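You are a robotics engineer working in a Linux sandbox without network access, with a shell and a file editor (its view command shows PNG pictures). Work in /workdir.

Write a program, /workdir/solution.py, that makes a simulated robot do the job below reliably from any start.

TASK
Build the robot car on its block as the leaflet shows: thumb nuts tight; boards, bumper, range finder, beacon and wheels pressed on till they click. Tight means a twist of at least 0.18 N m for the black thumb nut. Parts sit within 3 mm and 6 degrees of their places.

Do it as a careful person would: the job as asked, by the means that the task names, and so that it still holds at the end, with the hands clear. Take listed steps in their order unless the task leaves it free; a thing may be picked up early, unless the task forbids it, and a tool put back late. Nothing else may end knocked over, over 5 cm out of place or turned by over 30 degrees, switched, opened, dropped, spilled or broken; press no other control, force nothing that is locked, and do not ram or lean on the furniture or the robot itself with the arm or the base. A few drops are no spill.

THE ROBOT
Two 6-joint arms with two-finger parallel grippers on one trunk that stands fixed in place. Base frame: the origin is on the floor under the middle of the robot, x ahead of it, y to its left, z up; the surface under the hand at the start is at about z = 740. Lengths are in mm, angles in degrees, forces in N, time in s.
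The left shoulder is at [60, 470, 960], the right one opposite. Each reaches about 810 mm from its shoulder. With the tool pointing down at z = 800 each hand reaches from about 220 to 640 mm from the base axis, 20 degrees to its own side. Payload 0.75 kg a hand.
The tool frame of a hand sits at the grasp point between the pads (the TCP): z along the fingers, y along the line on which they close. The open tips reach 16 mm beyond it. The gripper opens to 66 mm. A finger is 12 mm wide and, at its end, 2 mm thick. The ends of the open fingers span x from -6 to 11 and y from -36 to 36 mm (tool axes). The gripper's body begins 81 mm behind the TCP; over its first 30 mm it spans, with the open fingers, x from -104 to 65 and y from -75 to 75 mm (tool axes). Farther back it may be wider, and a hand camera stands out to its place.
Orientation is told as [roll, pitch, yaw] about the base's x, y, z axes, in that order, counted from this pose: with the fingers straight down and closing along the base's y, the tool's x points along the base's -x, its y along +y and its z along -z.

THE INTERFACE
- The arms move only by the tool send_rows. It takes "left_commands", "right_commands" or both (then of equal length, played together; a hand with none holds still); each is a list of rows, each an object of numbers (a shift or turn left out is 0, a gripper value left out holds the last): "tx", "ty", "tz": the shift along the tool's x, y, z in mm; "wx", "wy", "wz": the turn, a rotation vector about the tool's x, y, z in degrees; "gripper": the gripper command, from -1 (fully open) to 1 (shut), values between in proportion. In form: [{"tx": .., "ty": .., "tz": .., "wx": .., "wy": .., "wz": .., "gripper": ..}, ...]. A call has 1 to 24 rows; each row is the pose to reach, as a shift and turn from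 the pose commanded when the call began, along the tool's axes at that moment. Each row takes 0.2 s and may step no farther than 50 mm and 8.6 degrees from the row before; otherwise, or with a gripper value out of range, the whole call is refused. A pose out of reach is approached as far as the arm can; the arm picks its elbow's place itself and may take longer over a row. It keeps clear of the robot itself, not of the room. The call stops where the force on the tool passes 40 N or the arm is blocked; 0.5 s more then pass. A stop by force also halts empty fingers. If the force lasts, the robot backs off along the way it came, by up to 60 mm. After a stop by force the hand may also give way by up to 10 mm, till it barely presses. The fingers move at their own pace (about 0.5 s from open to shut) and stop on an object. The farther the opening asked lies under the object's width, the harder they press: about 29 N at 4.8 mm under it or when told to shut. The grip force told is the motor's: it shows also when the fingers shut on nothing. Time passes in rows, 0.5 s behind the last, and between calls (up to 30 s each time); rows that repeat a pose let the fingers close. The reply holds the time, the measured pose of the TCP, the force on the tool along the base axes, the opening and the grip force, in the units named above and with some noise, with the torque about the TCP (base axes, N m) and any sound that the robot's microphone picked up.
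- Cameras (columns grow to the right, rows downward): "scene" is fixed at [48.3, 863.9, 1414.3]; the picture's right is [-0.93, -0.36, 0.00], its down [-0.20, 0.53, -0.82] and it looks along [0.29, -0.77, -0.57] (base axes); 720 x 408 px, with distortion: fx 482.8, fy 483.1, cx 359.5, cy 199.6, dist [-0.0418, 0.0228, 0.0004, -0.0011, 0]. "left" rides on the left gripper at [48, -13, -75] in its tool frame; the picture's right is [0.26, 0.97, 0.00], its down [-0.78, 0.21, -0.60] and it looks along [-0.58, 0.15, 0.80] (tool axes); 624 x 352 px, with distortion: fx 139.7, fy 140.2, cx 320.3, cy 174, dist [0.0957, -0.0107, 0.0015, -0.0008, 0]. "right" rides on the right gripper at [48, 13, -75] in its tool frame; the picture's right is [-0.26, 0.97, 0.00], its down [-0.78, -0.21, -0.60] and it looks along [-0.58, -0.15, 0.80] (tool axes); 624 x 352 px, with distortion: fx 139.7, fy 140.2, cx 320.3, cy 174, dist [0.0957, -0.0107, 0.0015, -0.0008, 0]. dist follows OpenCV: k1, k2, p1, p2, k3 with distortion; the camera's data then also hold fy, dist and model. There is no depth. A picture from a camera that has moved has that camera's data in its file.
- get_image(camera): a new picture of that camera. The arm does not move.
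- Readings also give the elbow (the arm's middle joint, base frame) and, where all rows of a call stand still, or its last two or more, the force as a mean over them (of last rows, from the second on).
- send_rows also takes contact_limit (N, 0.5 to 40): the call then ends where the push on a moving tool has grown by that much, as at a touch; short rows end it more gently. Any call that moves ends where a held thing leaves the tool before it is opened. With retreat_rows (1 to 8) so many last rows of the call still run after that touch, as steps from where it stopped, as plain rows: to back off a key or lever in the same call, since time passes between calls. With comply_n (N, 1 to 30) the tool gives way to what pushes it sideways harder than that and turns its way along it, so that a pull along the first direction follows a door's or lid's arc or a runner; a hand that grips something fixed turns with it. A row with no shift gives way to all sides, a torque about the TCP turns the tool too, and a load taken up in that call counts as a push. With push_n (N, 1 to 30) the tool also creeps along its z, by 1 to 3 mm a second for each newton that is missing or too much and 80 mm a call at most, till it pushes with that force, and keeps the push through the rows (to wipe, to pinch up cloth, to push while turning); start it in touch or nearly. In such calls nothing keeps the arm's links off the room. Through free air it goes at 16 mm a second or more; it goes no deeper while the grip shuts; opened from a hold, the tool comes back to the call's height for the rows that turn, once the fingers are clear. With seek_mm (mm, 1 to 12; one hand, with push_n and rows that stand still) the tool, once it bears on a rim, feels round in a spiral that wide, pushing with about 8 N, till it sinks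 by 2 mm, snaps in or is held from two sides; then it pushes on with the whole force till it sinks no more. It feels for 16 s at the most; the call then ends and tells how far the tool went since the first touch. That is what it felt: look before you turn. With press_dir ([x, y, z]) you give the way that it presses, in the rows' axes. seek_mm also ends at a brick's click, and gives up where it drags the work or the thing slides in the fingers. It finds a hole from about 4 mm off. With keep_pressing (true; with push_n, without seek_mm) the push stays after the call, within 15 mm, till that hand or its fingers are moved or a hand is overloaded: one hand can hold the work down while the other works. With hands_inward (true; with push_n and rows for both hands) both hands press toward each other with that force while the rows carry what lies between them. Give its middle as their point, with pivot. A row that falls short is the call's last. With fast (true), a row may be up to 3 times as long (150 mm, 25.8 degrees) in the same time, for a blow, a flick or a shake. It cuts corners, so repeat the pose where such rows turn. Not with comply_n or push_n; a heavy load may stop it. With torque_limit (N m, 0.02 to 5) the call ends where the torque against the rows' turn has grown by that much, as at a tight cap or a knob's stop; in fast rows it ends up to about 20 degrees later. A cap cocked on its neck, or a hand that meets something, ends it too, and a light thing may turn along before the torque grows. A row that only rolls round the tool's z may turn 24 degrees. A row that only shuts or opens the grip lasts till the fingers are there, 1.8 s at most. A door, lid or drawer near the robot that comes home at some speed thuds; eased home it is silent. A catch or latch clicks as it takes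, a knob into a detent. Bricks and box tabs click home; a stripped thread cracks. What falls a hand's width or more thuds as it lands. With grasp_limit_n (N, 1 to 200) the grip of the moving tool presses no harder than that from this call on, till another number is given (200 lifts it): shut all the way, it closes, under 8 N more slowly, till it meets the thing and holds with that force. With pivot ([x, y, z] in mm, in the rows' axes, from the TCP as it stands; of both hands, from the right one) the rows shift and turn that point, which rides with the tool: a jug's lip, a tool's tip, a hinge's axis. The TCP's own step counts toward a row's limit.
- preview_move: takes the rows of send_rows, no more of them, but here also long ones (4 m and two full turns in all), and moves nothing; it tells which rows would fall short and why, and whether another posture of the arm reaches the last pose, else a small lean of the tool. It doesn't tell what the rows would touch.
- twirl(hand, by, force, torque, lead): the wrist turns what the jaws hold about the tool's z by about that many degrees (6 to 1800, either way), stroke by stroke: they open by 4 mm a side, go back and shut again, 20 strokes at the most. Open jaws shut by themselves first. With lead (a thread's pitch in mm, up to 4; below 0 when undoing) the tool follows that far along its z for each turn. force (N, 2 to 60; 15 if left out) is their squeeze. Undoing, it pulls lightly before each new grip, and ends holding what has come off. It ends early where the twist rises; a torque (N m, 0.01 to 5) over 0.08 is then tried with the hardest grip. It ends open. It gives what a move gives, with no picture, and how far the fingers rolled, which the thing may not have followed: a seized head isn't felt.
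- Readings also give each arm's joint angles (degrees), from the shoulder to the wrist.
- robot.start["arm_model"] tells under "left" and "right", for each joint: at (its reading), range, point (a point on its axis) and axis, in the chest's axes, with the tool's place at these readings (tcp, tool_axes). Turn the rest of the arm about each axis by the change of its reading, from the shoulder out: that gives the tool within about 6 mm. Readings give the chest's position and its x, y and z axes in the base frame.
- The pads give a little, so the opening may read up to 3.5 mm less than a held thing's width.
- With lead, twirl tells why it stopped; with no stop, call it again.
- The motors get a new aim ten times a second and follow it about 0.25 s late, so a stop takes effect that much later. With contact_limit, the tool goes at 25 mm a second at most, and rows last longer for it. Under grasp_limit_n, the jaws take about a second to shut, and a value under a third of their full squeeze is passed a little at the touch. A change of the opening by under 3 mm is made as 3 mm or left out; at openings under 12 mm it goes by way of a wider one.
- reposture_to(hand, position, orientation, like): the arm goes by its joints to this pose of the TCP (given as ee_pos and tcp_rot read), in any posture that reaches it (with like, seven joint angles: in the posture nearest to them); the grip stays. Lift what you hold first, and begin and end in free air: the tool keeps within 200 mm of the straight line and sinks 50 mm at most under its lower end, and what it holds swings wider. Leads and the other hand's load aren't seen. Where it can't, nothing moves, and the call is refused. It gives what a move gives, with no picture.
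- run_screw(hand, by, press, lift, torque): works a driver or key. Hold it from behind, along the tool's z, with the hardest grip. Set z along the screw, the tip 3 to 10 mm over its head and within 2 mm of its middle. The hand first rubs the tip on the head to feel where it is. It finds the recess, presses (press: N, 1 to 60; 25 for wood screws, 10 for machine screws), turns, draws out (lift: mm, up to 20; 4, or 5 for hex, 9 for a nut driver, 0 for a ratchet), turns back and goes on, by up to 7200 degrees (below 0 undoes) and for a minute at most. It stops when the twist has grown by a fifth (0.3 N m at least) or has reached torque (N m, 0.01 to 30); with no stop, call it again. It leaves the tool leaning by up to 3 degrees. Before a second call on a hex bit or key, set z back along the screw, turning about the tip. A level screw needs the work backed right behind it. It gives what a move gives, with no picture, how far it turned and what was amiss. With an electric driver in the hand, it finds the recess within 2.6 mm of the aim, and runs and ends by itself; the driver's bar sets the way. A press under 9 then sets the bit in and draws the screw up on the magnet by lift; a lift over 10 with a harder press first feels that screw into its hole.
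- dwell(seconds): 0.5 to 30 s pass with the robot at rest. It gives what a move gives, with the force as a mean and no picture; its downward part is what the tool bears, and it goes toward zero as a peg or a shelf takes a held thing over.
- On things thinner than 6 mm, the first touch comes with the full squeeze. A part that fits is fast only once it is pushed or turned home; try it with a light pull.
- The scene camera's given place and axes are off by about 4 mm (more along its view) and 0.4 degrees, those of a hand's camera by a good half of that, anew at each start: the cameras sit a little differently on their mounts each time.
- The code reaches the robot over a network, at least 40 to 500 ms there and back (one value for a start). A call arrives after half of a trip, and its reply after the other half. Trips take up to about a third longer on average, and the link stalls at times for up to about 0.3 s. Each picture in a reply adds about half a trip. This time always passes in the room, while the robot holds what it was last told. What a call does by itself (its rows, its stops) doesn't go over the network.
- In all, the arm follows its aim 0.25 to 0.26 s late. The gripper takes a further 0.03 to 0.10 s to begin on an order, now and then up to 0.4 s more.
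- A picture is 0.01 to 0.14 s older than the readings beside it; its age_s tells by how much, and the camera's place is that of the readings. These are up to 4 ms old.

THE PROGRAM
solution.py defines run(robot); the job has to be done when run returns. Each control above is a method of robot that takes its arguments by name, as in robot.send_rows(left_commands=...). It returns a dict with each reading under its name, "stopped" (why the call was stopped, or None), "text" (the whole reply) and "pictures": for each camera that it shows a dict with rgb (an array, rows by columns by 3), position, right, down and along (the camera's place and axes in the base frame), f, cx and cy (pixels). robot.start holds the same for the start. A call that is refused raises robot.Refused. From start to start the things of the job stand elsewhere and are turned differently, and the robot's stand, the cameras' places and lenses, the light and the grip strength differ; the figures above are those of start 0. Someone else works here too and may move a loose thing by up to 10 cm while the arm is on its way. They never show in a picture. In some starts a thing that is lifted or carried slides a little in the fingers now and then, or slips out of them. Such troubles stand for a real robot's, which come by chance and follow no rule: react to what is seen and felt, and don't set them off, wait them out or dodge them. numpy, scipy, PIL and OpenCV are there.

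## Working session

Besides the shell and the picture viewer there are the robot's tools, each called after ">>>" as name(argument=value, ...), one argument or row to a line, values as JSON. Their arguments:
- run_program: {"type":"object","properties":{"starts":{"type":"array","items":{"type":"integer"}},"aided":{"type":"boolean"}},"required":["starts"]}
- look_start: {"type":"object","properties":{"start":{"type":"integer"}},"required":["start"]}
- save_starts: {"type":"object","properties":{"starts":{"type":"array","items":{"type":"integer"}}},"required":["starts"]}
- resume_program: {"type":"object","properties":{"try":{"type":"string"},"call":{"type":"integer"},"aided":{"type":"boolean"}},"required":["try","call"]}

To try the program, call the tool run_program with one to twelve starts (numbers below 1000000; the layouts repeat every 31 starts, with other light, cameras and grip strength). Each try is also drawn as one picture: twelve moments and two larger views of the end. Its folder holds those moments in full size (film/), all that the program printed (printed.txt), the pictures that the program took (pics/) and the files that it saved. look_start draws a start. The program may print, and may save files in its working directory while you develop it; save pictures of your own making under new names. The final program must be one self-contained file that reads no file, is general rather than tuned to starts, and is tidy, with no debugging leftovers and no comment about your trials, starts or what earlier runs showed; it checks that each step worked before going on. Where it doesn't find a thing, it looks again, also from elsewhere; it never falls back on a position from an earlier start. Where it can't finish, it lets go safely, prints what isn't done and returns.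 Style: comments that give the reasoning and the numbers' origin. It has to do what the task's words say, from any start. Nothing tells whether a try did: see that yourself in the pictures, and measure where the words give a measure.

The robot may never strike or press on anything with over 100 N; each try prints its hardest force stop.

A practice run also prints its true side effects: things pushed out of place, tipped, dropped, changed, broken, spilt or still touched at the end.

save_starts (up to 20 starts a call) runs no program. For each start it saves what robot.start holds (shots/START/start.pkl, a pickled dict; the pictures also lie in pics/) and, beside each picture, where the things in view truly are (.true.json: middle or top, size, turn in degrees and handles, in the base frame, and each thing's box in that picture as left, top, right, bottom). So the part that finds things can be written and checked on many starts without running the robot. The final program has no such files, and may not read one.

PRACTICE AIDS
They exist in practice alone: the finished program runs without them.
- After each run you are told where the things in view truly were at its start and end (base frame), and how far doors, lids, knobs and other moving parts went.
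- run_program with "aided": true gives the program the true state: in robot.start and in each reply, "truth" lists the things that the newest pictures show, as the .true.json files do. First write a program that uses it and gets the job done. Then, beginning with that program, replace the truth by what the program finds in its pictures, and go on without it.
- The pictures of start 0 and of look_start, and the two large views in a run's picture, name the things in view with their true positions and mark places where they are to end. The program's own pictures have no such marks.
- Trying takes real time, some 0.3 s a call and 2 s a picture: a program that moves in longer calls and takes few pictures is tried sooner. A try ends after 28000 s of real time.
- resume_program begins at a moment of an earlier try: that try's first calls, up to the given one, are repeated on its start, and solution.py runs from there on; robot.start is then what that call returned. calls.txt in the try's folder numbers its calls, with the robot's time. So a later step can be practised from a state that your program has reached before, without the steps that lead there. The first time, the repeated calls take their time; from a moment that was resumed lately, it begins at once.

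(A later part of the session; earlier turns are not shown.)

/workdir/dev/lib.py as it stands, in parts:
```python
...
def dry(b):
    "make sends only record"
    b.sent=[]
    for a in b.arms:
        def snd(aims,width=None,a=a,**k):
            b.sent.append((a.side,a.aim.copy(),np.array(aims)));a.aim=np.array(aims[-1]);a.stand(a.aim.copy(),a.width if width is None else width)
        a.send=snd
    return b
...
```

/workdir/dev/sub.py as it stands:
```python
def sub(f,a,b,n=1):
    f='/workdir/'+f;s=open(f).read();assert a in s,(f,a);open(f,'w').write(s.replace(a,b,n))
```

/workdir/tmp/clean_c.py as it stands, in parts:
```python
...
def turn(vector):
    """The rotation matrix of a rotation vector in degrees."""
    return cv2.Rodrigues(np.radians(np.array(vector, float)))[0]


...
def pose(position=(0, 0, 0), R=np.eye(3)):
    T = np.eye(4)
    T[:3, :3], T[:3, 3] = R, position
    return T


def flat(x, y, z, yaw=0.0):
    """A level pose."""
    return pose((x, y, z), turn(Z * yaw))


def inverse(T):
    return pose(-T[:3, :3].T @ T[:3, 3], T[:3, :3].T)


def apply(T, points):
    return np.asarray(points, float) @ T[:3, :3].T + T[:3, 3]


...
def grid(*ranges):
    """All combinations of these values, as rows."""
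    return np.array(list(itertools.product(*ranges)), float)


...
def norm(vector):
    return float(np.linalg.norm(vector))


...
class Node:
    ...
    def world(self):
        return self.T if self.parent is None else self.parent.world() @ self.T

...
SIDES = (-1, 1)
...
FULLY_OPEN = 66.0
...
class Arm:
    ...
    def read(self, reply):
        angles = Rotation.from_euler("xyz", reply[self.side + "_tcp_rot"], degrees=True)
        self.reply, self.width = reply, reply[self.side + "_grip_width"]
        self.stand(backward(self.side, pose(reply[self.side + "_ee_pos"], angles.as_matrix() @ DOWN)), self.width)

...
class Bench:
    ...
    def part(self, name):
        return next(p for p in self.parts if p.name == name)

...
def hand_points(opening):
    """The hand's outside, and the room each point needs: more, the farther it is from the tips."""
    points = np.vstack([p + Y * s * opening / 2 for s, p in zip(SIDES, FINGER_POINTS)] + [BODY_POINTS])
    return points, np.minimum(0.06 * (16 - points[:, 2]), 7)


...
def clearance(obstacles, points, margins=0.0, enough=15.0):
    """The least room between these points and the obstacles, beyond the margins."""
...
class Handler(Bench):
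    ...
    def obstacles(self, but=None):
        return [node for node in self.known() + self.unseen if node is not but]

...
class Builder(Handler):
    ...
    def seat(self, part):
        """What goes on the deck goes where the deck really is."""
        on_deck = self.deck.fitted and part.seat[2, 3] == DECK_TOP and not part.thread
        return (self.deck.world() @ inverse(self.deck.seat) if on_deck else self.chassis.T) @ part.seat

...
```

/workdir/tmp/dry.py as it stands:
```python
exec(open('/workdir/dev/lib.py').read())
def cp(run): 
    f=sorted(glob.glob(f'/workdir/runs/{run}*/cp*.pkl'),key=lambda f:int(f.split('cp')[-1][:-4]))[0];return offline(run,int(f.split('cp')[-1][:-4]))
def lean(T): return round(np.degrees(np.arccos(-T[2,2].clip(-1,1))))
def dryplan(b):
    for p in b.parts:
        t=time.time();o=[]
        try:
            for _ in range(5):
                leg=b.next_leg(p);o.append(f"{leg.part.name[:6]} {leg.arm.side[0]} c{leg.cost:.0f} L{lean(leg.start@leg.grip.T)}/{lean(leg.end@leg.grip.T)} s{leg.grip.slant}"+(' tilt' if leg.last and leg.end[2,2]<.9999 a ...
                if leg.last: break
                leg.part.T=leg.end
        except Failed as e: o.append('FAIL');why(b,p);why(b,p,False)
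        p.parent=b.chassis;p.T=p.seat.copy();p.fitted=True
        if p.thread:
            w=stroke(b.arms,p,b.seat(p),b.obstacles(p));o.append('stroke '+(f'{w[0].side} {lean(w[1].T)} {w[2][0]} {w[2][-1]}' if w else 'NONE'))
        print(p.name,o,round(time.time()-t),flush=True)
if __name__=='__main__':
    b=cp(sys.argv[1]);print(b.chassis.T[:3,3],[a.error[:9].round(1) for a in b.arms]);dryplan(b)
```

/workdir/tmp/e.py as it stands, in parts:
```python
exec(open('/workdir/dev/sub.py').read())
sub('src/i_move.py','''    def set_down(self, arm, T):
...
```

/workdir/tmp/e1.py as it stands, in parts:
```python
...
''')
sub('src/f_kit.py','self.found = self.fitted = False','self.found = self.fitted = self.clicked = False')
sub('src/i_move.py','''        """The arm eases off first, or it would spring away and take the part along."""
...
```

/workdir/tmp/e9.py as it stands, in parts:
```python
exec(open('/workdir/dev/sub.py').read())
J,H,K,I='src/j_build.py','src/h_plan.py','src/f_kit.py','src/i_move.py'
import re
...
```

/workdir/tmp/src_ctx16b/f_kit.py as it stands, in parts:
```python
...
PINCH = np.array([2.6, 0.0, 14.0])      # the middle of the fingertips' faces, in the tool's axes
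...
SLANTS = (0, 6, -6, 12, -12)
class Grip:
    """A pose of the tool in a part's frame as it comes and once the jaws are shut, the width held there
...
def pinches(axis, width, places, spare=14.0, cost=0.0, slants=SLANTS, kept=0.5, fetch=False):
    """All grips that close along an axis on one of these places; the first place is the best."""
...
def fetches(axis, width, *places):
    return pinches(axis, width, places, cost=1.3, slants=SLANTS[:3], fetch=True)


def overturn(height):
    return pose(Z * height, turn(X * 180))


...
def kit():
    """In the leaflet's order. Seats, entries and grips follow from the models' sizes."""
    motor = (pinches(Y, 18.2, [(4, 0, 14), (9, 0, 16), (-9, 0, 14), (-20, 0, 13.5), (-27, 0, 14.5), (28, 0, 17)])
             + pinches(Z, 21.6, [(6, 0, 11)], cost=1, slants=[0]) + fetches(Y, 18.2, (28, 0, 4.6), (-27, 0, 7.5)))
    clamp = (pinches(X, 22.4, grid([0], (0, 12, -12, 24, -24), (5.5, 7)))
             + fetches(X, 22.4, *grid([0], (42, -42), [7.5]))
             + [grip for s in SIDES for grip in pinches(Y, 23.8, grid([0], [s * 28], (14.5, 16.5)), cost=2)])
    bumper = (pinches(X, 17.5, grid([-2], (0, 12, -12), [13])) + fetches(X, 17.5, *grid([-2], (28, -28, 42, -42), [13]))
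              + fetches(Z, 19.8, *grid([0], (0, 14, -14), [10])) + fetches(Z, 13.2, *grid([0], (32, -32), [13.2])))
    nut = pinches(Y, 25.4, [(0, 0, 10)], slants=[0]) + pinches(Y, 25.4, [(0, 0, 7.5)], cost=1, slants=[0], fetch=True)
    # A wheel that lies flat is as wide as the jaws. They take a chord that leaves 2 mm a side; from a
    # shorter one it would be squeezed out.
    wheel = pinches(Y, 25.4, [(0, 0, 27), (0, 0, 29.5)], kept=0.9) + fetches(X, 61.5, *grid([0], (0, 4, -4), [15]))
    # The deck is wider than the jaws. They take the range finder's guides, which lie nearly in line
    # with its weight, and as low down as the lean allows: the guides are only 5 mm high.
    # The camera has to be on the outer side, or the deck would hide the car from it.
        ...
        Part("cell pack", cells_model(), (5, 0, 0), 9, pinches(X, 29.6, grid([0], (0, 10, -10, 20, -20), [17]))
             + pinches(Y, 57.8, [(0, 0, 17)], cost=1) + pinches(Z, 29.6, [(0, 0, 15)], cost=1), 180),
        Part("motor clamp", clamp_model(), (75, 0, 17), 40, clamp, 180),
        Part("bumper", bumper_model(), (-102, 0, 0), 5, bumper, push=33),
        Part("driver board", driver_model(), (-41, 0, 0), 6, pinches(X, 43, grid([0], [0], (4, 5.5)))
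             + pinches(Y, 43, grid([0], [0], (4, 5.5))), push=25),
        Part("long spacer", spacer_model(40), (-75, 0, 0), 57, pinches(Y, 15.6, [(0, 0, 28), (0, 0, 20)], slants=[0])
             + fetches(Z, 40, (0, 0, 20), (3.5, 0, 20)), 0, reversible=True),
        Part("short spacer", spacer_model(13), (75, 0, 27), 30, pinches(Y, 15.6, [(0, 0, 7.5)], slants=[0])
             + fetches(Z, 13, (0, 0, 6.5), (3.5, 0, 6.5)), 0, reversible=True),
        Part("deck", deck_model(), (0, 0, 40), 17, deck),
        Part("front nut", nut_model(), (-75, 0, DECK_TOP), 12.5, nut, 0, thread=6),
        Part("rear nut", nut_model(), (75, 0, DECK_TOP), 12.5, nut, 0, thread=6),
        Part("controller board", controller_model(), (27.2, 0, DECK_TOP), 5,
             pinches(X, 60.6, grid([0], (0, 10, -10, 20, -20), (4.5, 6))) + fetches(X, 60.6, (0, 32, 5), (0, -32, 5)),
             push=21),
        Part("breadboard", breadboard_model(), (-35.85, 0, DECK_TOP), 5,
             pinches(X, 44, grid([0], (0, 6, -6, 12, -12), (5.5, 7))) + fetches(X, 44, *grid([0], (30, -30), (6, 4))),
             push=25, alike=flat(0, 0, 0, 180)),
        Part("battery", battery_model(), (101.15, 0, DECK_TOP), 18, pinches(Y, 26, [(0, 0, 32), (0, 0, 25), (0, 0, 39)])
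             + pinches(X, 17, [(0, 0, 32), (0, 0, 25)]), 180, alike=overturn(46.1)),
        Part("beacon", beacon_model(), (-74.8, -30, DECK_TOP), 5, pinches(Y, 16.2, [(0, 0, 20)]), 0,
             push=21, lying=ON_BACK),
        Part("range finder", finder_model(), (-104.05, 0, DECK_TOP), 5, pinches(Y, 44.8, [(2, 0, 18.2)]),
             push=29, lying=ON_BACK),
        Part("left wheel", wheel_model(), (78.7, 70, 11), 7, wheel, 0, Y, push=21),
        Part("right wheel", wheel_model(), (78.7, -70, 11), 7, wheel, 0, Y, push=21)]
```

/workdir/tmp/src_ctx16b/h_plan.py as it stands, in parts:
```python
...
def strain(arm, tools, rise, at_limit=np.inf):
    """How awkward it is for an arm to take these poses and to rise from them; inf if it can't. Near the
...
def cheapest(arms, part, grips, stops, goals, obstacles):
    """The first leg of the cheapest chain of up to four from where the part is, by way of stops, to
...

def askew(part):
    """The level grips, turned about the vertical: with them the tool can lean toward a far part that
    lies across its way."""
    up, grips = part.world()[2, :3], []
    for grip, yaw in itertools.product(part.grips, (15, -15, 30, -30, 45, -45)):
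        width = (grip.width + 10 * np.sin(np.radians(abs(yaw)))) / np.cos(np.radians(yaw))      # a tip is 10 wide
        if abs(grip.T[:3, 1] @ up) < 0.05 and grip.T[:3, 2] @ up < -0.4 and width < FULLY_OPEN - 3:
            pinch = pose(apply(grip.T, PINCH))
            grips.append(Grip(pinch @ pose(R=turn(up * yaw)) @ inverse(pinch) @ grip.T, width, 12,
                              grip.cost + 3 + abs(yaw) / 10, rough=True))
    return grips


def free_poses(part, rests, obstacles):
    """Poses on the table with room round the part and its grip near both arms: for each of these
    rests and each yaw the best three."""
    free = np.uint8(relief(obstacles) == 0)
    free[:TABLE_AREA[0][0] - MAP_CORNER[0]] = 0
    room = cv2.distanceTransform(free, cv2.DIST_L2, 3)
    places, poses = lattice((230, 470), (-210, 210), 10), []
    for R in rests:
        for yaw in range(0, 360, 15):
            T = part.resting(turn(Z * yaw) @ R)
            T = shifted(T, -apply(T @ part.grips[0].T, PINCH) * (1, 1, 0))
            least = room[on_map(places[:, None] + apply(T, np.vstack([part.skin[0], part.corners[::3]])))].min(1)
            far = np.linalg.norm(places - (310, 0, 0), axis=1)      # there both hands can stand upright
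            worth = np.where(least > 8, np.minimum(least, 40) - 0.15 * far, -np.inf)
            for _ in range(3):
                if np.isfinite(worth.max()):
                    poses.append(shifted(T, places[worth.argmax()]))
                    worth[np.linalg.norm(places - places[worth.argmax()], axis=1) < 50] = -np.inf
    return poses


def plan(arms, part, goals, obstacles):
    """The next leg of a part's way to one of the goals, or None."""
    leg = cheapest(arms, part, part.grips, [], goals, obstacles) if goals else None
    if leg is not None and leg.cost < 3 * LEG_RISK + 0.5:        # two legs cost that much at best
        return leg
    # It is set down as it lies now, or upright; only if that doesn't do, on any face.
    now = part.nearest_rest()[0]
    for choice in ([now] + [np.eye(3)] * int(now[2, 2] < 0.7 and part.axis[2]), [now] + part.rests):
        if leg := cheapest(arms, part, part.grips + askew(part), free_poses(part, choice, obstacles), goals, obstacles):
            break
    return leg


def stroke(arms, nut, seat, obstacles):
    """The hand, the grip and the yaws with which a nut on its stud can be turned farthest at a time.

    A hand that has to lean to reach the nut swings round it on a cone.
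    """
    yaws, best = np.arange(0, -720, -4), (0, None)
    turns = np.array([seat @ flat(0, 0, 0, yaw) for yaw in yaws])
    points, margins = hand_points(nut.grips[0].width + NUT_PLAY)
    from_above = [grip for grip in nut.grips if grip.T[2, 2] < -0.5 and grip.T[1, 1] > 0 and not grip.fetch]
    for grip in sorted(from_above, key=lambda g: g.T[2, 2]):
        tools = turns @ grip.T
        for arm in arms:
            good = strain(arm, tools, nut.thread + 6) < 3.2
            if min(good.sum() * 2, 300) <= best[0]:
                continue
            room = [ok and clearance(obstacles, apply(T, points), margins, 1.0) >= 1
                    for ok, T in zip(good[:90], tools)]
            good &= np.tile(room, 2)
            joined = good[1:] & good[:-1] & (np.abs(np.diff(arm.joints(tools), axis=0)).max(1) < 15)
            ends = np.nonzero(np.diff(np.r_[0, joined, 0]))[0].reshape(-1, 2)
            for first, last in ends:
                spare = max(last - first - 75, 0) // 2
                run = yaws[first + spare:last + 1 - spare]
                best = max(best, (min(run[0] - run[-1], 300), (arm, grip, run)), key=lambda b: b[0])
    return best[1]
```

```bash
cd /workdir && python - <<'E'
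exec(open('dev/sub.py').read())
sub('src/f_kit.py','''def overturn(height):''','''def diagonals(x, y, places, radius=0.0):
    """The grips on opposite upright edges of a block of x by y. Friction keeps it from turning, and
    the tool can lean straight toward a part that is too far for its faces to be met."""
    across = np.array([x, y, 0]) - (2 * radius, 2 * radius, 0)
    return [grip for s in SIDES for grip in pinches(across * (s, 1, 0) / norm(across), norm(across) + 2 * radius,
                                                    places, cost=4, slants=[0])]


def overturn(height):''')
sub('src/f_kit.py','''grid([0], [s * 28], (14.5, 16.5)), cost=2)])''','''grid([0], [s * 28], (14.5, 16.5)), cost=2)]
             + [grip for s in SIDES for grip in diagonals(11.8, 23.8, grid([0], [s * 28], (15.5, 17)))])''')
sub('src/f_kit.py','''pinches(Y, 15.6, [(0, 0, 7.5)], slants=[0])
             + fetches(Z, 13,''','''pinches(Y, 15.6, [(0, 0, 7.5)], slants=[0])
             + pinches(Y, 15.6, [(0, 0, 10.5)], cost=3, slants=[0]) + fetches(Z, 13,''')
sub('src/f_kit.py','''(0, 32, 5), (0, -32, 5)),
             push=21),''','''(0, 32, 5), (0, -32, 5))
             + pinches(X, 60.6, grid([0], (10, -10, 20, -20), (7.5, 8.5)), cost=3, slants=SLANTS[:3]), push=21),''')
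sub('src/f_kit.py','''             + pinches(X, 17, [(0, 0, 32), (0, 0, 25)]), 180, alike=overturn(46.1)),''','''             + pinches(X, 17, [(0, 0, 32), (0, 0, 25)]) + diagonals(17, 26, [(0, 0, 32), (0, 0, 39)], 2), 180,
             alike=overturn(46.1)),''')
s=open('src/h_plan.py').read()
a=s.index('def askew');b=s.index('def free_poses')
s=s[:a]+'''def askew(part, tips=(0,)):
    """The level grips, turned about the vertical: with them the tool can lean toward a far part that
    lies across its way. Tipped along their closing line, they lean away from what stands close by."""
    up, grips = part.world()[2, :3], []
    for grip, yaw, tip in itertools.product(part.grips, (0, 15, -15, 30, -30, 45, -45), tips):
        width = (grip.width + 10 * np.sin(np.radians(abs(yaw)))) / np.cos(np.radians(yaw))      # a tip is 10 wide
        level = abs(grip.T[:3, 1] @ up) < 0.05 and grip.T[:3, 2] @ up < -0.4
        if level and width < FULLY_OPEN - 3 and (abs(yaw) < 20 if tip else yaw):
            pinch, R = pose(apply(grip.T, PINCH)), turn(up * yaw) @ turn(np.cross(up, grip.T[:3, 1]) * tip)
            grips.append(Grip(pinch @ pose(R=R) @ inverse(pinch) @ grip.T, width / np.cos(np.radians(tip)),
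                              9 if tip else 12, grip.cost + 3 + (abs(yaw) + abs(tip)) / 10, rough=True))
    return grips


'''+s[b:]
a=s.index('    for choice in ([now] + [np.eye(3)]');b=s.index('    return leg\n\n',a)
s=s[:a]+'''    usual = [now] + [np.eye(3)] * int(now[2, 2] < 0.7 and part.axis[2])
    for choice, tips in ((usual, [0]), (usual, (18, -18, 28, -28)), ([now] + part.rests, [0])):
        stops = free_poses(part, choice, obstacles)
        if leg := cheapest(arms, part, part.grips + askew(part, tips), stops, goals, obstacles):
            break
'''+s[b:]
s=s.replace('''    for grip in sorted(from_above, key=lambda g: g.T[2, 2]):
        tools = turns @ grip.T
        for arm in arms:
            good = strain(arm, tools, nut.thread + 6) < 3.2
''','''    for grip in sorted(from_above, key=lambda g: g.T[2, 2]):
        tools = turns @ grip.T
        for arm in arms:
            good = strain(arm, tools, nut.thread + 6) < most
''').replace('def stroke(arms, nut, seat, obstacles):','def stroke(arms, nut, seat, obstacles, most=3.2):').replace('''    A hand that has to lean to reach the nut swings round it on a cone.
''','''    A hand that has to lean to reach the nut swings round it on a cone. Only where that gives no 24 degrees
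    does the arm take more strain.
''').replace('''    return best[1]''','''    return best[1] if best[0] >= 24 or most > 5 else stroke(arms, nut, seat, obstacles, most + 0.7)''')
open('src/h_plan.py','w').write(s)
E
tail -5 src/h_plan.py; (python tmp/dry.py 078_start24 > tmp/o24.txt 2>&1 &); python tmp/dry.py 078_start29; python tmp/dry.py 078_start30;  cat tmp/o24.txt
```

```text
            for first, last in ends:
                spare = max(last - first - 75, 0) // 2
                run = yaws[first + spare:last + 1 - spare]
                best = max(best, (min(run[0] - run[-1], 300), (arm, grip, run)), key=lambda b: b[0])
    return best[1] if best[0] >= 24 or most > 5 else stroke(arms, nut, seat, obstacles, most + 0.7)
[556.42   3.26 783.8 ] [array([-0.3, -0.4,  0.3,  0.9,  0.5, -0.6, -2.5,  3.1, -0.4]), array([ 1.4,  0.1, -0. , -4.2,  1.6,  3.7,  0.2,  5. ,  2.6])]
left motor ['left m l c9 L54/54 s0'] 0
right motor ['right  r c19 L25/25 s6', 'right  r c9 L54/54 s0'] 2
cell pack ['cell p l c9 L48/48 s0'] 0
motor clamp ['motor  r c16 L42/42 s0'] 3
bumper ['bumper l c6 L42/42 s0'] 0
driver board ['driver l c16 L42/42 s0', 'driver r c8 L36/36 s0'] 1
long spacer ['long s r c5 L30/30 s0'] 0
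short spacer ['short  r c14 L48/48 s0'] 1
deck ['deck r c17 L12/12 s0'] 1
front nut ['front  l c5 L24/24 s0', 'stroke right 36 -248 -376'] 1
rear nut ['rear n r c8 L48/48 s0', 'stroke right 48 -324 -340'] 0
controller board ['contro r c21 L48/48 s6'] 1
breadboard ['breadb r c8 L36/36 s0'] 0
battery ['batter l c17 L54/54 s0'] 1
beacon ['beacon r c24 L48/48 s0', 'beacon l c6 L42/48 s0'] 1
range finder ['range  r c14 L6/6 s0', 'range  r c11 L54/36 s0', 'range  l c5 L24/24 s0'] 1
left wheel ['left w l c7 L30/42 s0'] 1
right wheel ['right  r c9 L12/36 s0'] 2
[496.66 -46.54 783.8 ] [array([-0.1,  0.3, -0.3,  0.1,  3.3, -1.8, -5.1,  2. ,  1.1]), array([  0.1,   0.2,  -0.1,  -0.7,   0.5,  -0.3, -13.3,   5.8,   0.8])]
left motor ['left m l c11 L42/42 s0'] 1
right motor ['right  r c5 L30/30 s0'] 0
cell pack ['cell p l c8 L42/42 s0'] 0
motor clamp ['motor  l c12 L6/6 s0', 'motor  r c8 L42/42 s0'] 6
bumper ['bumper l c27 L30/30 s0', 'bumper r c5 L18/18 s0'] 9
driver board ['driver l c9 L42/42 s0'] 0
long spacer ['long s l c5 L30/30 s0'] 0
short spacer ['short  l c9 L0/0 s0', 'short  r c6 L30/30 s0'] 1
deck ['deck r c6 L0/0 s0'] 0
front nut ['front  r c4 L12/12 s0', 'stroke right 0 -160 -460'] 0
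rear nut ['rear n r c5 L36/36 s0', 'stroke right 36 -148 -188'] 0
controller board ['contro r c7 L24/24 s0'] 0
breadboard ['breadb r c11 L6/6 s0', 'breadb r c7 L24/24 s0'] 8
battery ['batter l c10 L0/0 s0', 'batter r c7 L42/42 s0'] 1
beacon ['beacon r c10 L12/0 s0', 'beacon r c6 L42/48 s0'] 2
range finder ['range  r c14 L24/24 s0', 'range  l c9 L42/48 s0', 'range  r c4 L6/6 s0'] 1
left wheel ['left w l c8 L30/42 s0'] 1
right wheel ['right  r c4 L0/24 s0'] 0
[565.14  -5.15 783.8 ] [array([ 0.9,  0.1, -0. , -2.5, -1.7,  1.3, -2.1, -4.2,  1. ]), array([ 0.9,  0. , -0.3, -2.2, -1.2, -0.2, -5. , -4.7,  0.8])]
left motor ['left m l c18 L38/38 s12'] 2
right motor ['right  r c15 L36/36 s0', 'right  r c10 L48/48 s0'] 3
cell pack ['cell p r c11 L54/54 s0'] 1
motor clamp ['motor  l c16 L48/48 s0'] 3
bumper ['bumper l c6 L24/24 s0'] 0
driver board ['driver l c12 L6/6 s0', 'driver l c8 L36/36 s0'] 2
long spacer ['long s r c5 L30/30 s0'] 0
short spacer ['short  l c16 L48/48 s0'] 1
deck ['deck r c18 L12/12 s0'] 0
front nut ['front  r c5 L24/24 s0', 'stroke right 36 -252 -372'] 0
rear nut ['rear n r c9 L54/54 s0', 'stroke right 54 -328 -344'] 0
controller board ['contro r c24 L48/48 s6'] 1
breadboard ['breadb l c8 L36/36 s0'] 0
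battery ['batter l c23 L0/0 s0', 'batter l c19 L60/60 s0'] 2
beacon ['beacon r c6 L42/48 s0'] 0
range finder ['range  r c11 L48/42 s0', 'range  l c5 L24/24 s0'] 0
left wheel ['left w l c8 L30/42 s0'] 1
right wheel ['right  r c10 L31/42 s6'] 9
```

```bash
cd /workdir && cat > tmp/q.py <<'E'
__name__='x';exec(open('/workdir/tmp/dry.py').read())
b=cp('078_start24')
for p in b.parts[:11]: p.parent=b.chassis;p.T=p.seat.copy();p.fitted=True
nut=p;obs=b.obstacles(nut);seat=b.seat(nut);a=b.arms[0]
for play in (6,):
  points,margins=hand_points(25.4+play)
  for z in (10,12.5):
    for g in pinches(Y,25.4,[(0,0,z)],slants=[0]):
        if g.T[1,1]>0 and lean(g.T) in (48,54,60) and g.T[2,2]<0:
            o=[]
            for yaw in range(0,-360,-4):
                T=seat@flat(0,0,0,yaw)@g.T;s=strain(a,T[None],12)[0]
                if np.isfinite(s):
                    r=min((clearance([ob],apply(T,points),margins,4.),ob.name[:2]) for ob in obs);o.append(f'{yaw}:{s:.1f}/{r[0]:.1f}')
            print(z,lean(g.T),'up',int(g.T[2,0]>0),' '.join(o))
E
python tmp/q.py
```

```text
10 60 up 0 -296:3.8/-1.1 -300:3.2/-1.3 -304:3.4/-1.1 -336:4.1/-6.8 -340:3.1/-6.8 -344:3.5/-6.8 -348:4.5/-6.8
10 54 up 0 -296:5.8/-1.2 -300:3.8/-1.4 -304:3.2/-1.2 -308:2.9/-1.2 -312:3.3/-0.5 -328:3.6/1.4 -332:3.0/2.4 -336:3.0/2.8 -340:3.5/2.8 -344:4.6/1.9
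10 48 up 0 -304:6.5/-1.0 -308:4.5/-1.0 -312:3.8/-1.0 -316:3.5/-0.2 -320:3.3/0.6 -324:3.4/1.3 -328:3.6/2.0 -332:4.1/2.8 -336:5.3/3.7
10 48 up 1 -124:4.9/-1.2 -128:3.9/-1.2 -132:3.5/-0.6 -136:4.3/-0.1 -148:4.1/-0.3 -152:3.6/-6.1 -156:4.1/-6.1 -160:5.4/-6.1
10 54 up 1 -116:5.1/-1.2 -120:3.7/-1.2 -124:3.2/-1.1 -128:3.1/-0.9 -132:3.8/-0.4 -152:3.5/-6.5 -156:3.0/-6.8 -160:3.3/-6.5 -164:4.0/-11.5
10 60 up 1 -112:5.7/-1.3 -116:3.8/-1.1 -120:3.3/-1.2 -124:3.4/-1.2 -160:3.2/-8.8 -164:3.4/-8.8 -168:4.1/-11.4
12.5 60 up 0 -292:5.7/-1.1 -296:3.8/-1.1 -300:3.2/-1.0 -304:3.3/-0.9 -336:4.0/-5.7 -340:3.1/-5.7 -344:3.5/-5.7 -348:4.4/-5.7
12.5 54 up 0 -296:5.7/-1.2 -300:3.8/-1.2 -304:3.2/-1.0 -308:2.9/-0.9 -312:3.2/-0.4 -316:4.2/0.2 -328:3.5/2.2 -332:3.0/3.1 -336:3.0/4.0 -340:3.5/4.0 -344:4.5/4.0
12.5 48 up 0 -304:6.4/-1.0 -308:4.5/-1.0 -312:3.8/-0.8 -316:3.5/-0.1 -320:3.3/0.6 -324:3.4/1.3 -328:3.6/2.0 -332:4.1/2.8 -336:5.2/3.7
12.5 48 up 1 -124:4.8/-1.0 -128:3.9/-1.1 -132:3.5/-0.6 -136:4.4/-0.1 -148:4.2/-0.3 -152:3.6/-6.0 -156:4.1/-5.4 -160:5.4/-5.5
12.5 54 up 1 -116:5.0/-1.0 -120:3.7/-1.1 -124:3.2/-1.0 -128:3.1/-0.9 -132:3.7/-0.4 -152:3.4/-4.5 -156:3.0/-6.8 -160:3.3/-6.2 -164:3.9/-9.7 -168:6.0/-10.4
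12.5 60 up 1 -112:5.5/-1.2 -116:3.8/-1.1 -120:3.2/-1.0 -124:3.4/-1.0 -160:3.2/-8.3 -164:3.4/-8.3 -168:4.1/-11.4
```

```bash
cd /workdir && grep -n "def " src/h_plan.py && sed -n '/^def stroke/,$p' src/h_plan.py
```

```text
7:def finger_points(s):
29:def hand_points(opening):
38:def clearance(obstacles, points, margins=0.0, enough=15.0):
49:def backed(T, by):
53:def strain(arm, tools, rise, at_limit=np.inf):
70:    def __init__(self, part, arm, grip, start, end, last, cost):
75:def efforts(arms, tools, rise, at_limit=np.inf):
85:def sweep(grip, seated):
92:def grazing(part, grip, seated):
98:def crowding(part, T, grip, seated, obstacles):
106:def cheapest(arms, part, grips, stops, goals, obstacles):
162:def askew(part, tips=(0,)):
176:def free_poses(part, rests, obstacles):
197:def plan(arms, part, goals, obstacles):
212:def stroke(arms, nut, seat, obstacles, most=3.2):
def stroke(arms, nut, seat, obstacles, most=3.2):
    """The hand, the grip and the yaws with which a nut on its stud can be turned farthest at a time.

    A hand that has to lean to reach the nut swings round it on a cone. Only where that gives no 24 degrees
    does the arm take more strain.
    """
    yaws, best = np.arange(0, -720, -4), (0, None)
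    turns = np.array([seat @ flat(0, 0, 0, yaw) for yaw in yaws])
    points, margins = hand_points(nut.grips[0].width + NUT_PLAY)
    from_above = [grip for grip in nut.grips if grip.T[2, 2] < -0.5 and grip.T[1, 1] > 0 and not grip.fetch]
    for grip in sorted(from_above, key=lambda g: g.T[2, 2]):
        tools = turns @ grip.T
        for arm in arms:
            good = strain(arm, tools, nut.thread + 6) < most
            if min(good.sum() * 2, 300) <= best[0]:
                continue
            room = [ok and clearance(obstacles, apply(T, points), margins, 1.0) >= 1
                    for ok, T in zip(good[:90], tools)]
            good &= np.tile(room, 2)
            joined = good[1:] & good[:-1] & (np.abs(np.diff(arm.joints(tools), axis=0)).max(1) < 15)
            ends = np.nonzero(np.diff(np.r_[0, joined, 0]))[0].reshape(-1, 2)
            for first, last in ends:
                spare = max(last - first - 75, 0) // 2
                run = yaws[first + spare:last + 1 - spare]
                best = max(best, (min(run[0] - run[-1], 300), (arm, grip, run)), key=lambda b: b[0])
    return best[1] if best[0] >= 24 or most > 5 else stroke(arms, nut, seat, obstacles, most + 0.7)
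```

```bash
cd /workdir && sed -n '/^def tighten/,/^def review/p' src/j_build.py; cat tmp/dry.py
```

```text
exec(open('/workdir/dev/lib.py').read())
def cp(run): 
    f=sorted(glob.glob(f'/workdir/runs/{run}*/cp*.pkl'),key=lambda f:int(f.split('cp')[-1][:-4]))[0];return offline(run,int(f.split('cp')[-1][:-4]))
def lean(T): return round(np.degrees(np.arccos(-T[2,2].clip(-1,1))))
def dryplan(b):
    for p in b.parts:
        t=time.time();o=[]
        try:
            for _ in range(5):
                leg=b.next_leg(p);o.append(f"{leg.part.name[:6]} {leg.arm.side[0]} c{leg.cost:.0f} L{lean(leg.start@leg.grip.T)}/{lean(leg.end@leg.grip.T)} s{leg.grip.slant}"+(' tilt' if leg.last and leg.end[2,2]<.9999 and p.axis[2] else ''))
                if leg.last: break
                leg.part.T=leg.end
        except Failed as e: o.append('FAIL');why(b,p);why(b,p,False)
        p.parent=b.chassis;p.T=p.seat.copy();p.fitted=True
        if p.thread:
            w=stroke(b.arms,p,b.seat(p),b.obstacles(p));o.append('stroke '+(f'{w[0].side} {lean(w[1].T)} {w[2][0]} {w[2][-1]}' if w else 'NONE'))
        print(p.name,o,round(time.time()-t),flush=True)
if __name__=='__main__':
    b=cp(sys.argv[1]);print(b.chassis.T[:3,3],[a.error[:9].round(1) for a in b.arms]);dryplan(b)
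```

```bash
cd /workdir && grep -n "def " src/j_build.py && sed -n '/def tighten/,/def review/p' src/j_build.py; sed -n 1,68p src/h_plan.py
```

```text
17:def tilted(T, angle):
24:    def __init__(self, robot):
28:    def seat(self, part):
33:    def next_leg(self, part):
47:    def install(self, part):
80:    def refit(self):
88:    def recover(self, part):
99:    def lies_in_guides(self, part):
108:    def look_at_car(self):
111:    def reseat(self):
114:        def back(nut):
126:    def straighten(self, clamp):
144:    def lead(self, arm, handle, goal, opening):
160:    def withdraw(self, leg):
172:    def pecks(self, arm, seat, mouth=(0, 0, 0)):
178:        def above(height, x=0.0, y=0.0, twist=0.0):
182:        def off():
199:    def insert(self, arm, part, seat):
210:    def lower_in(self, arm, seat):
215:        def height():
230:    def click_in(self, arm, seat):
250:    def press(self, arm, part):
265:    def hinge(self, arm, seat):
269:        def swung(rear_up, beside=0.0):
272:        def over(x):
289:    def verify(self, arm, part, seat):
292:        def misfit(views, nodes):
316:    def tighten(self, nut):
335:    def screw(self, nut, arm, grip, yaws):
340:        def height():
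343:        def sink(by):
346:        def tools(span):
350:        def swing(span, width, pieces=1, enough=np.inf, **options):
368:        def look():
402:    def keep_straight(self, arm, nut):
420:    def review(self):
433:    def build(self):
439:    def assemble(self):  # dev
455:    def rest(self):
467:def run(robot):
    def tighten(self, nut):
        """Whether a nut has gone down only shows from the side."""
        for _ in range(4):
            self.reseat()
            if not (way := stroke(self.arms, nut, self.seat(nut), self.obstacles(nut))):
                raise Failed(f"no hand has room to turn the {nut.name}")
            arm, grip, yaws = way
            try:
                self.screw(nut, arm, grip, yaws)
                for T in itertools.islice(self.viewpoints(arm, nut.centre(), 60, (0, 40, -40), 40), 1):
                    self.travel(arm, T)
                return self.verify(arm, nut, self.seat(nut))
            except Failed as trouble:
                print(f"Trouble: {trouble}.")
                note("TROUBLE", trouble)
                self.let_go(arm, grip.width + 14)
                self.look_at_car()
        raise Failed(f"the {nut.name} isn't tight")

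    def screw(self, nut, arm, grip, yaws):
        """Run a nut down stroke by stroke, counting its turns, then turn on till the jaws slip, which they
        do at 0.4 N m or so."""
        seat, opening, longest = self.seat(nut), grip.width + NUT_PLAY, yaws[0] - yaws[-1]

        def height():
            return nut.T[2, 3] - DECK_TOP

        def sink(by):
            nut.T = shifted(nut.seat, Z * np.clip(height() - by, 0, nut.thread))

        def tools(span):
            """Aimed 1 mm low, so that the hand never lifts the car by the nut."""
            return np.array([seat @ flat(0, 0, height() - 1, yaw) @ grip.T for yaw in yaws if yaw <= yaws[-1] + span])

        def swing(span, width, pieces=1, enough=np.inf, **options):
            """Go back with open jaws, then clockwise. Returns the torque read after each piece."""
            path, twists = arm.joints(tools(span)), []
            back = arm.joints(tools(longest))[::-1]
            back = back[np.abs(back - arm.q).sum(1).argmin():len(path)]
            self.check(arm, arm.follow(np.vstack([arm.q, back[1:], path[0]]), width=opening))
            for piece in np.array_split(path[1:], pieces):
                stopped = arm.follow(np.vstack([arm.q, piece]), width=width, free=False, **options)
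                twists.append(np.nan if stopped else arm.reply[arm.side + "_wrist_torque"][2])
                if twists[-1] >= enough:
                    break
                if enough < np.inf and height() < 0.4:
                    self.keep_straight(arm, nut)
            note(span, stopped and stopped[:70], height(), arm.width, np.array(twists), arm.miss(tools(span)[-1], PINCH))
            if arm.width < grip.width - 4:
                raise Failed(f"the jaws missed the {nut.name}")
            return np.array(twists)

        def look():
            agreement = self.sight_car(arm, arm.view())
            note("car", agreement)
            if agreement < AGREES:
                raise Failed("the car isn't where it was")

        sink(0)
        note("stroke", arm.side, np.degrees(np.arccos(-grip.T[2, 2])), yaws[0], yaws[-1], height())
        self.use(arm)
        self.travel(arm, backed(tools(0)[0], STANDOFF), opening)
        look()
        arm.settle(tools(0)[0], (1.2, 1.2, 1.5), PINCH, 3)
        count = 0
        while height() > 0.4:
            # In a long stroke the jaws would walk off a tight nut, so the last turns stop at a rising twist.
            span, count = min(longest, max(height() * 360 - 100, 36)), count + 1
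            if np.isnan(swing(span, 0, **({"torque_limit": 0.15} if height() < 2.5 else {}))[0]):
                break
            sink(span / 360)
            if count % (1 + 280 // longest) == 0:
                look()
        # The torque that is read holds the joints' friction; strokes with open jaws tell how much at most.
        # The knurl makes the jaws' hold rise and fall every 30 degrees, so it is read thrice a stroke. Jaws
        # that slip for longer than that would walk off the nut and drag the car along.
        friction, twists = np.nanmax([0, *swing(36, opening, 3), *swing(36, opening, 3)]), np.zeros(2)
        while len(twists) < 1400 // min(longest, 36) and sum(twists >= TIGHT) < 10 and sum(twists >= 1.5 * TIGHT) < 3:
            twists = np.append(twists, np.nan_to_num(swing(36, 0, 3, friction + TIGHT) - friction).max())
            sink(min(longest, 36) / 360)
        note("twists", twists[twists > 0.1])
        self.let_go(arm, opening)
        if sorted(twists)[-2] < TIGHT:
            raise Failed(f"the {nut.name} didn't get tight")
        print(f"The {nut.name} took a twist of {sorted(twists)[-2]:.2f} N m.")

    def keep_straight(self, arm, nut):
        """Only the block's lips hold the car against the twist, and a hand that is some mm off may tip it over
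        them. Turned by 28 degrees it would fall off; so if it follows the nut, it is turned back at once."""
        view, was, stud, fits = arm.view(), self.chassis.T, self.seat(nut), []
        for angle in range(0, 25, 4):
            self.chassis.T = stud @ flat(0, 0, 0, -angle) @ inverse(nut.seat)
            self.chassis.expect((2, 2, 2, 2, 2, 2), stud)
            agreement = self.pooled(fit([view], self.known() + arm.fingers, [self.chassis], self.car()))
            fits.append((agreement, turn_of(inverse(self.chassis.T) @ was)[2]))
            if agreement > 1.5 * AGREES:
                break
        self.chassis.T, (agreement, angle) = was, max(fits)
        note("along?", np.array(fits).ravel())
        if agreement > AGREES and angle > 3:      # the lips leave it 1 degree of play
            back = [stud @ flat(0, 0, 0, yaw) @ inverse(stud) @ arm.tool.T for yaw in np.linspace(0, angle, 6)]
            arm.follow(arm.joints(np.array(back)), 0.3, free=False)
            raise Failed(f"the car turned along with the {nut.name}")

    def review(self):


# ----------------------------------------------------------------------------------------------
# Planning: which hand takes a part how, and where it is set down if one grip can't do it all.
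# ----------------------------------------------------------------------------------------------

def finger_points(s):
    """Points on a finger: rings round the wedge, close together at its tip, and some on the rest."""
    wedge, *rest = finger_model(s)
    tip, waist = wedge.corners[[0, 1, 3, 2]], wedge.corners[[4, 5, 7, 6]]
    rings = [tip + (waist - tip) * share for share in (0, 0.05, 0.1, 0.17, 0.25, 0.35, 0.47, 0.6, 0.8, 1)]
    return np.vstack([ring + (np.roll(ring, 1, 0) - ring) * share for ring in rings for share in (0, 1 / 3, 2 / 3)]
                     + [surface(rest, 60)[0]] + [solid.corners for solid in rest])


# The rail, the hand camera, the housing opposite it and the wrist, within the span that the task tells.
BODY = [box((-25, 25), (-75, 75), (-111, -81), DARK), box((25, 66), (-30, 30), (-111, -70), DARK),
        box((-104, -25), (-35, 35), (-135, -90), DARK), box((-35, 35), (-35, 35), (-240, -111), DARK)]
FINGER_POINTS = [finger_points(s) for s in SIDES]
BODY_POINTS = np.vstack([surface(BODY, 200)[0]] + [solid.corners for solid in BODY])
STEEPEST = 62.0         # degrees from upright; beyond it the rail meets the table
RELEASE = 5.0           # mm that the jaws open to let go
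LIFT, HOVER = 22.0, 14.0    # mm that a part is lifted off the table, and held over its entry
NUT_PLAY = 6.0          # mm that the jaws open to go back round a nut
LEG_RISK = 3.0          # each grip and set-down is a risk of its own, as much as a very awkward posture
STANDOFF = 45.0         # mm from which the hand looks at a thing and comes in


def hand_points(opening):
    """The hand's outside, and the room each point needs: more, the farther it is from the tips."""
    points = np.vstack([p + Y * s * opening / 2 for s, p in zip(SIDES, FINGER_POINTS)] + [BODY_POINTS])
    return points, np.minimum(0.06 * (16 - points[:, 2]), 7)


OUTLINE, OUTLINE_MARGINS = (points[ConvexHull(hand_points(30)[0]).vertices] for points in hand_points(30))


def clearance(obstacles, points, margins=0.0, enough=15.0):
    """The least room between these points and the obstacles, beyond the margins."""
    margins, least = np.broadcast_to(margins, len(points)), enough
    for node in obstacles:
        p = apply(inverse(node.world()), points)
        near = np.maximum(node.low - p, p - node.high).max(1) - margins < least
        if near.any():
            least = min(least, (distance(node.solids, p[near]) - margins[near]).min())
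    return least


def backed(T, by):
    return T @ flat(0, 0, -by)


def strain(arm, tools, rise, at_limit=np.inf):
    """How awkward it is for an arm to take these poses and to rise from them; inf if it can't. Near the
    stretched arm a millimetre takes degrees of the shoulder, which has the most friction. at_limit is the
    price of using up the room that is left for corrections, which adds a centimetre to the reach."""
    raised = tools.copy()
    raised[..., 2, 3] += rise
    q = arm.joints(np.array([tools, raised]))
    lean = np.degrees(np.arccos(np.clip(-tools[..., 2, 2], -1, 1)))
    room, slack = (np.minimum(q - low, high - q).min((0, -1)) for low, high in ((LOWEST, HIGHEST), LIMITS))
    cost = ((lean / 45) ** 2 + (q[0, ..., 5] / 250) ** 2 + 5 / (np.abs(room) + 1)
            + 4 * np.exp((LOWEST[2] - q[..., 2].min(0)) / 12))
    return np.where((lean < STEEPEST) & (slack > 0.3), cost + np.where(room > 1.2, 0, at_limit - 5 * slack), np.inf)


class Leg:
    """One hand carries a part, held by a grip, from one pose to another; the last leg ends in its seat."""
```

```bash
cd /workdir && python - <<'E'
exec(open('dev/sub.py').read())
sub('src/h_plan.py','def stroke(arms, nut, seat, obstacles, most=3.2):','def stroke(arms, nut, seat, obstacles, most=3.2, least=1.0):')
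sub('src/h_plan.py','''    does the arm take more strain.
''','''    does the arm take more strain, and the hand use up a millimetre or so of its margins.
''')
sub('src/h_plan.py','margins, 1.0) >= 1\n                    for ok, T in zip(good[:90], tools)]','margins, least) >= least\n                    for ok, T in zip(good[:90], tools)]')
sub('src/h_plan.py','''    return best[1] if best[0] >= 24 or most > 5 else stroke(arms, nut, seat, obstacles, most + 0.7)''','''    return best[1] if best[0] >= 24 or most > 5 else stroke(arms, nut, seat, obstacles, most + 0.7, least - 0.75)''')
E
python dev/build.py tmp/full.py; cat > tmp/dry2.py <<'E'
exec(open('/workdir/tmp/dry.py').read().split("if __name__")[0])
for run in sys.argv[1:]:
    b=cp(run)
    for p in b.parts:
        p.parent=b.chassis;p.T=p.seat.copy();p.fitted=True
        if p.thread:
            t=time.time();w=stroke(b.arms,p,b.seat(p),b.obstacles(p));print(run,p.name,(f'{w[0].side} {lean(w[1].T)} {w[2][0]} {w[2][-1]}' if w else 'NONE'),round(time.time()-t),flush=True)
        if 'battery' in p.name or 'controller' in p.name: break
E
(python tmp/dry2.py 078_start24 & python tmp/dry2.py 078_start29; wait)
```

```text
2869 lines
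078_start24 front nut right 36 -252 -372 0
078_start29 front nut right 36 -248 -376 1
078_start24 rear nut right 48 -308 -336 0
078_start29 rear nut left 48 -20 -60 0
```

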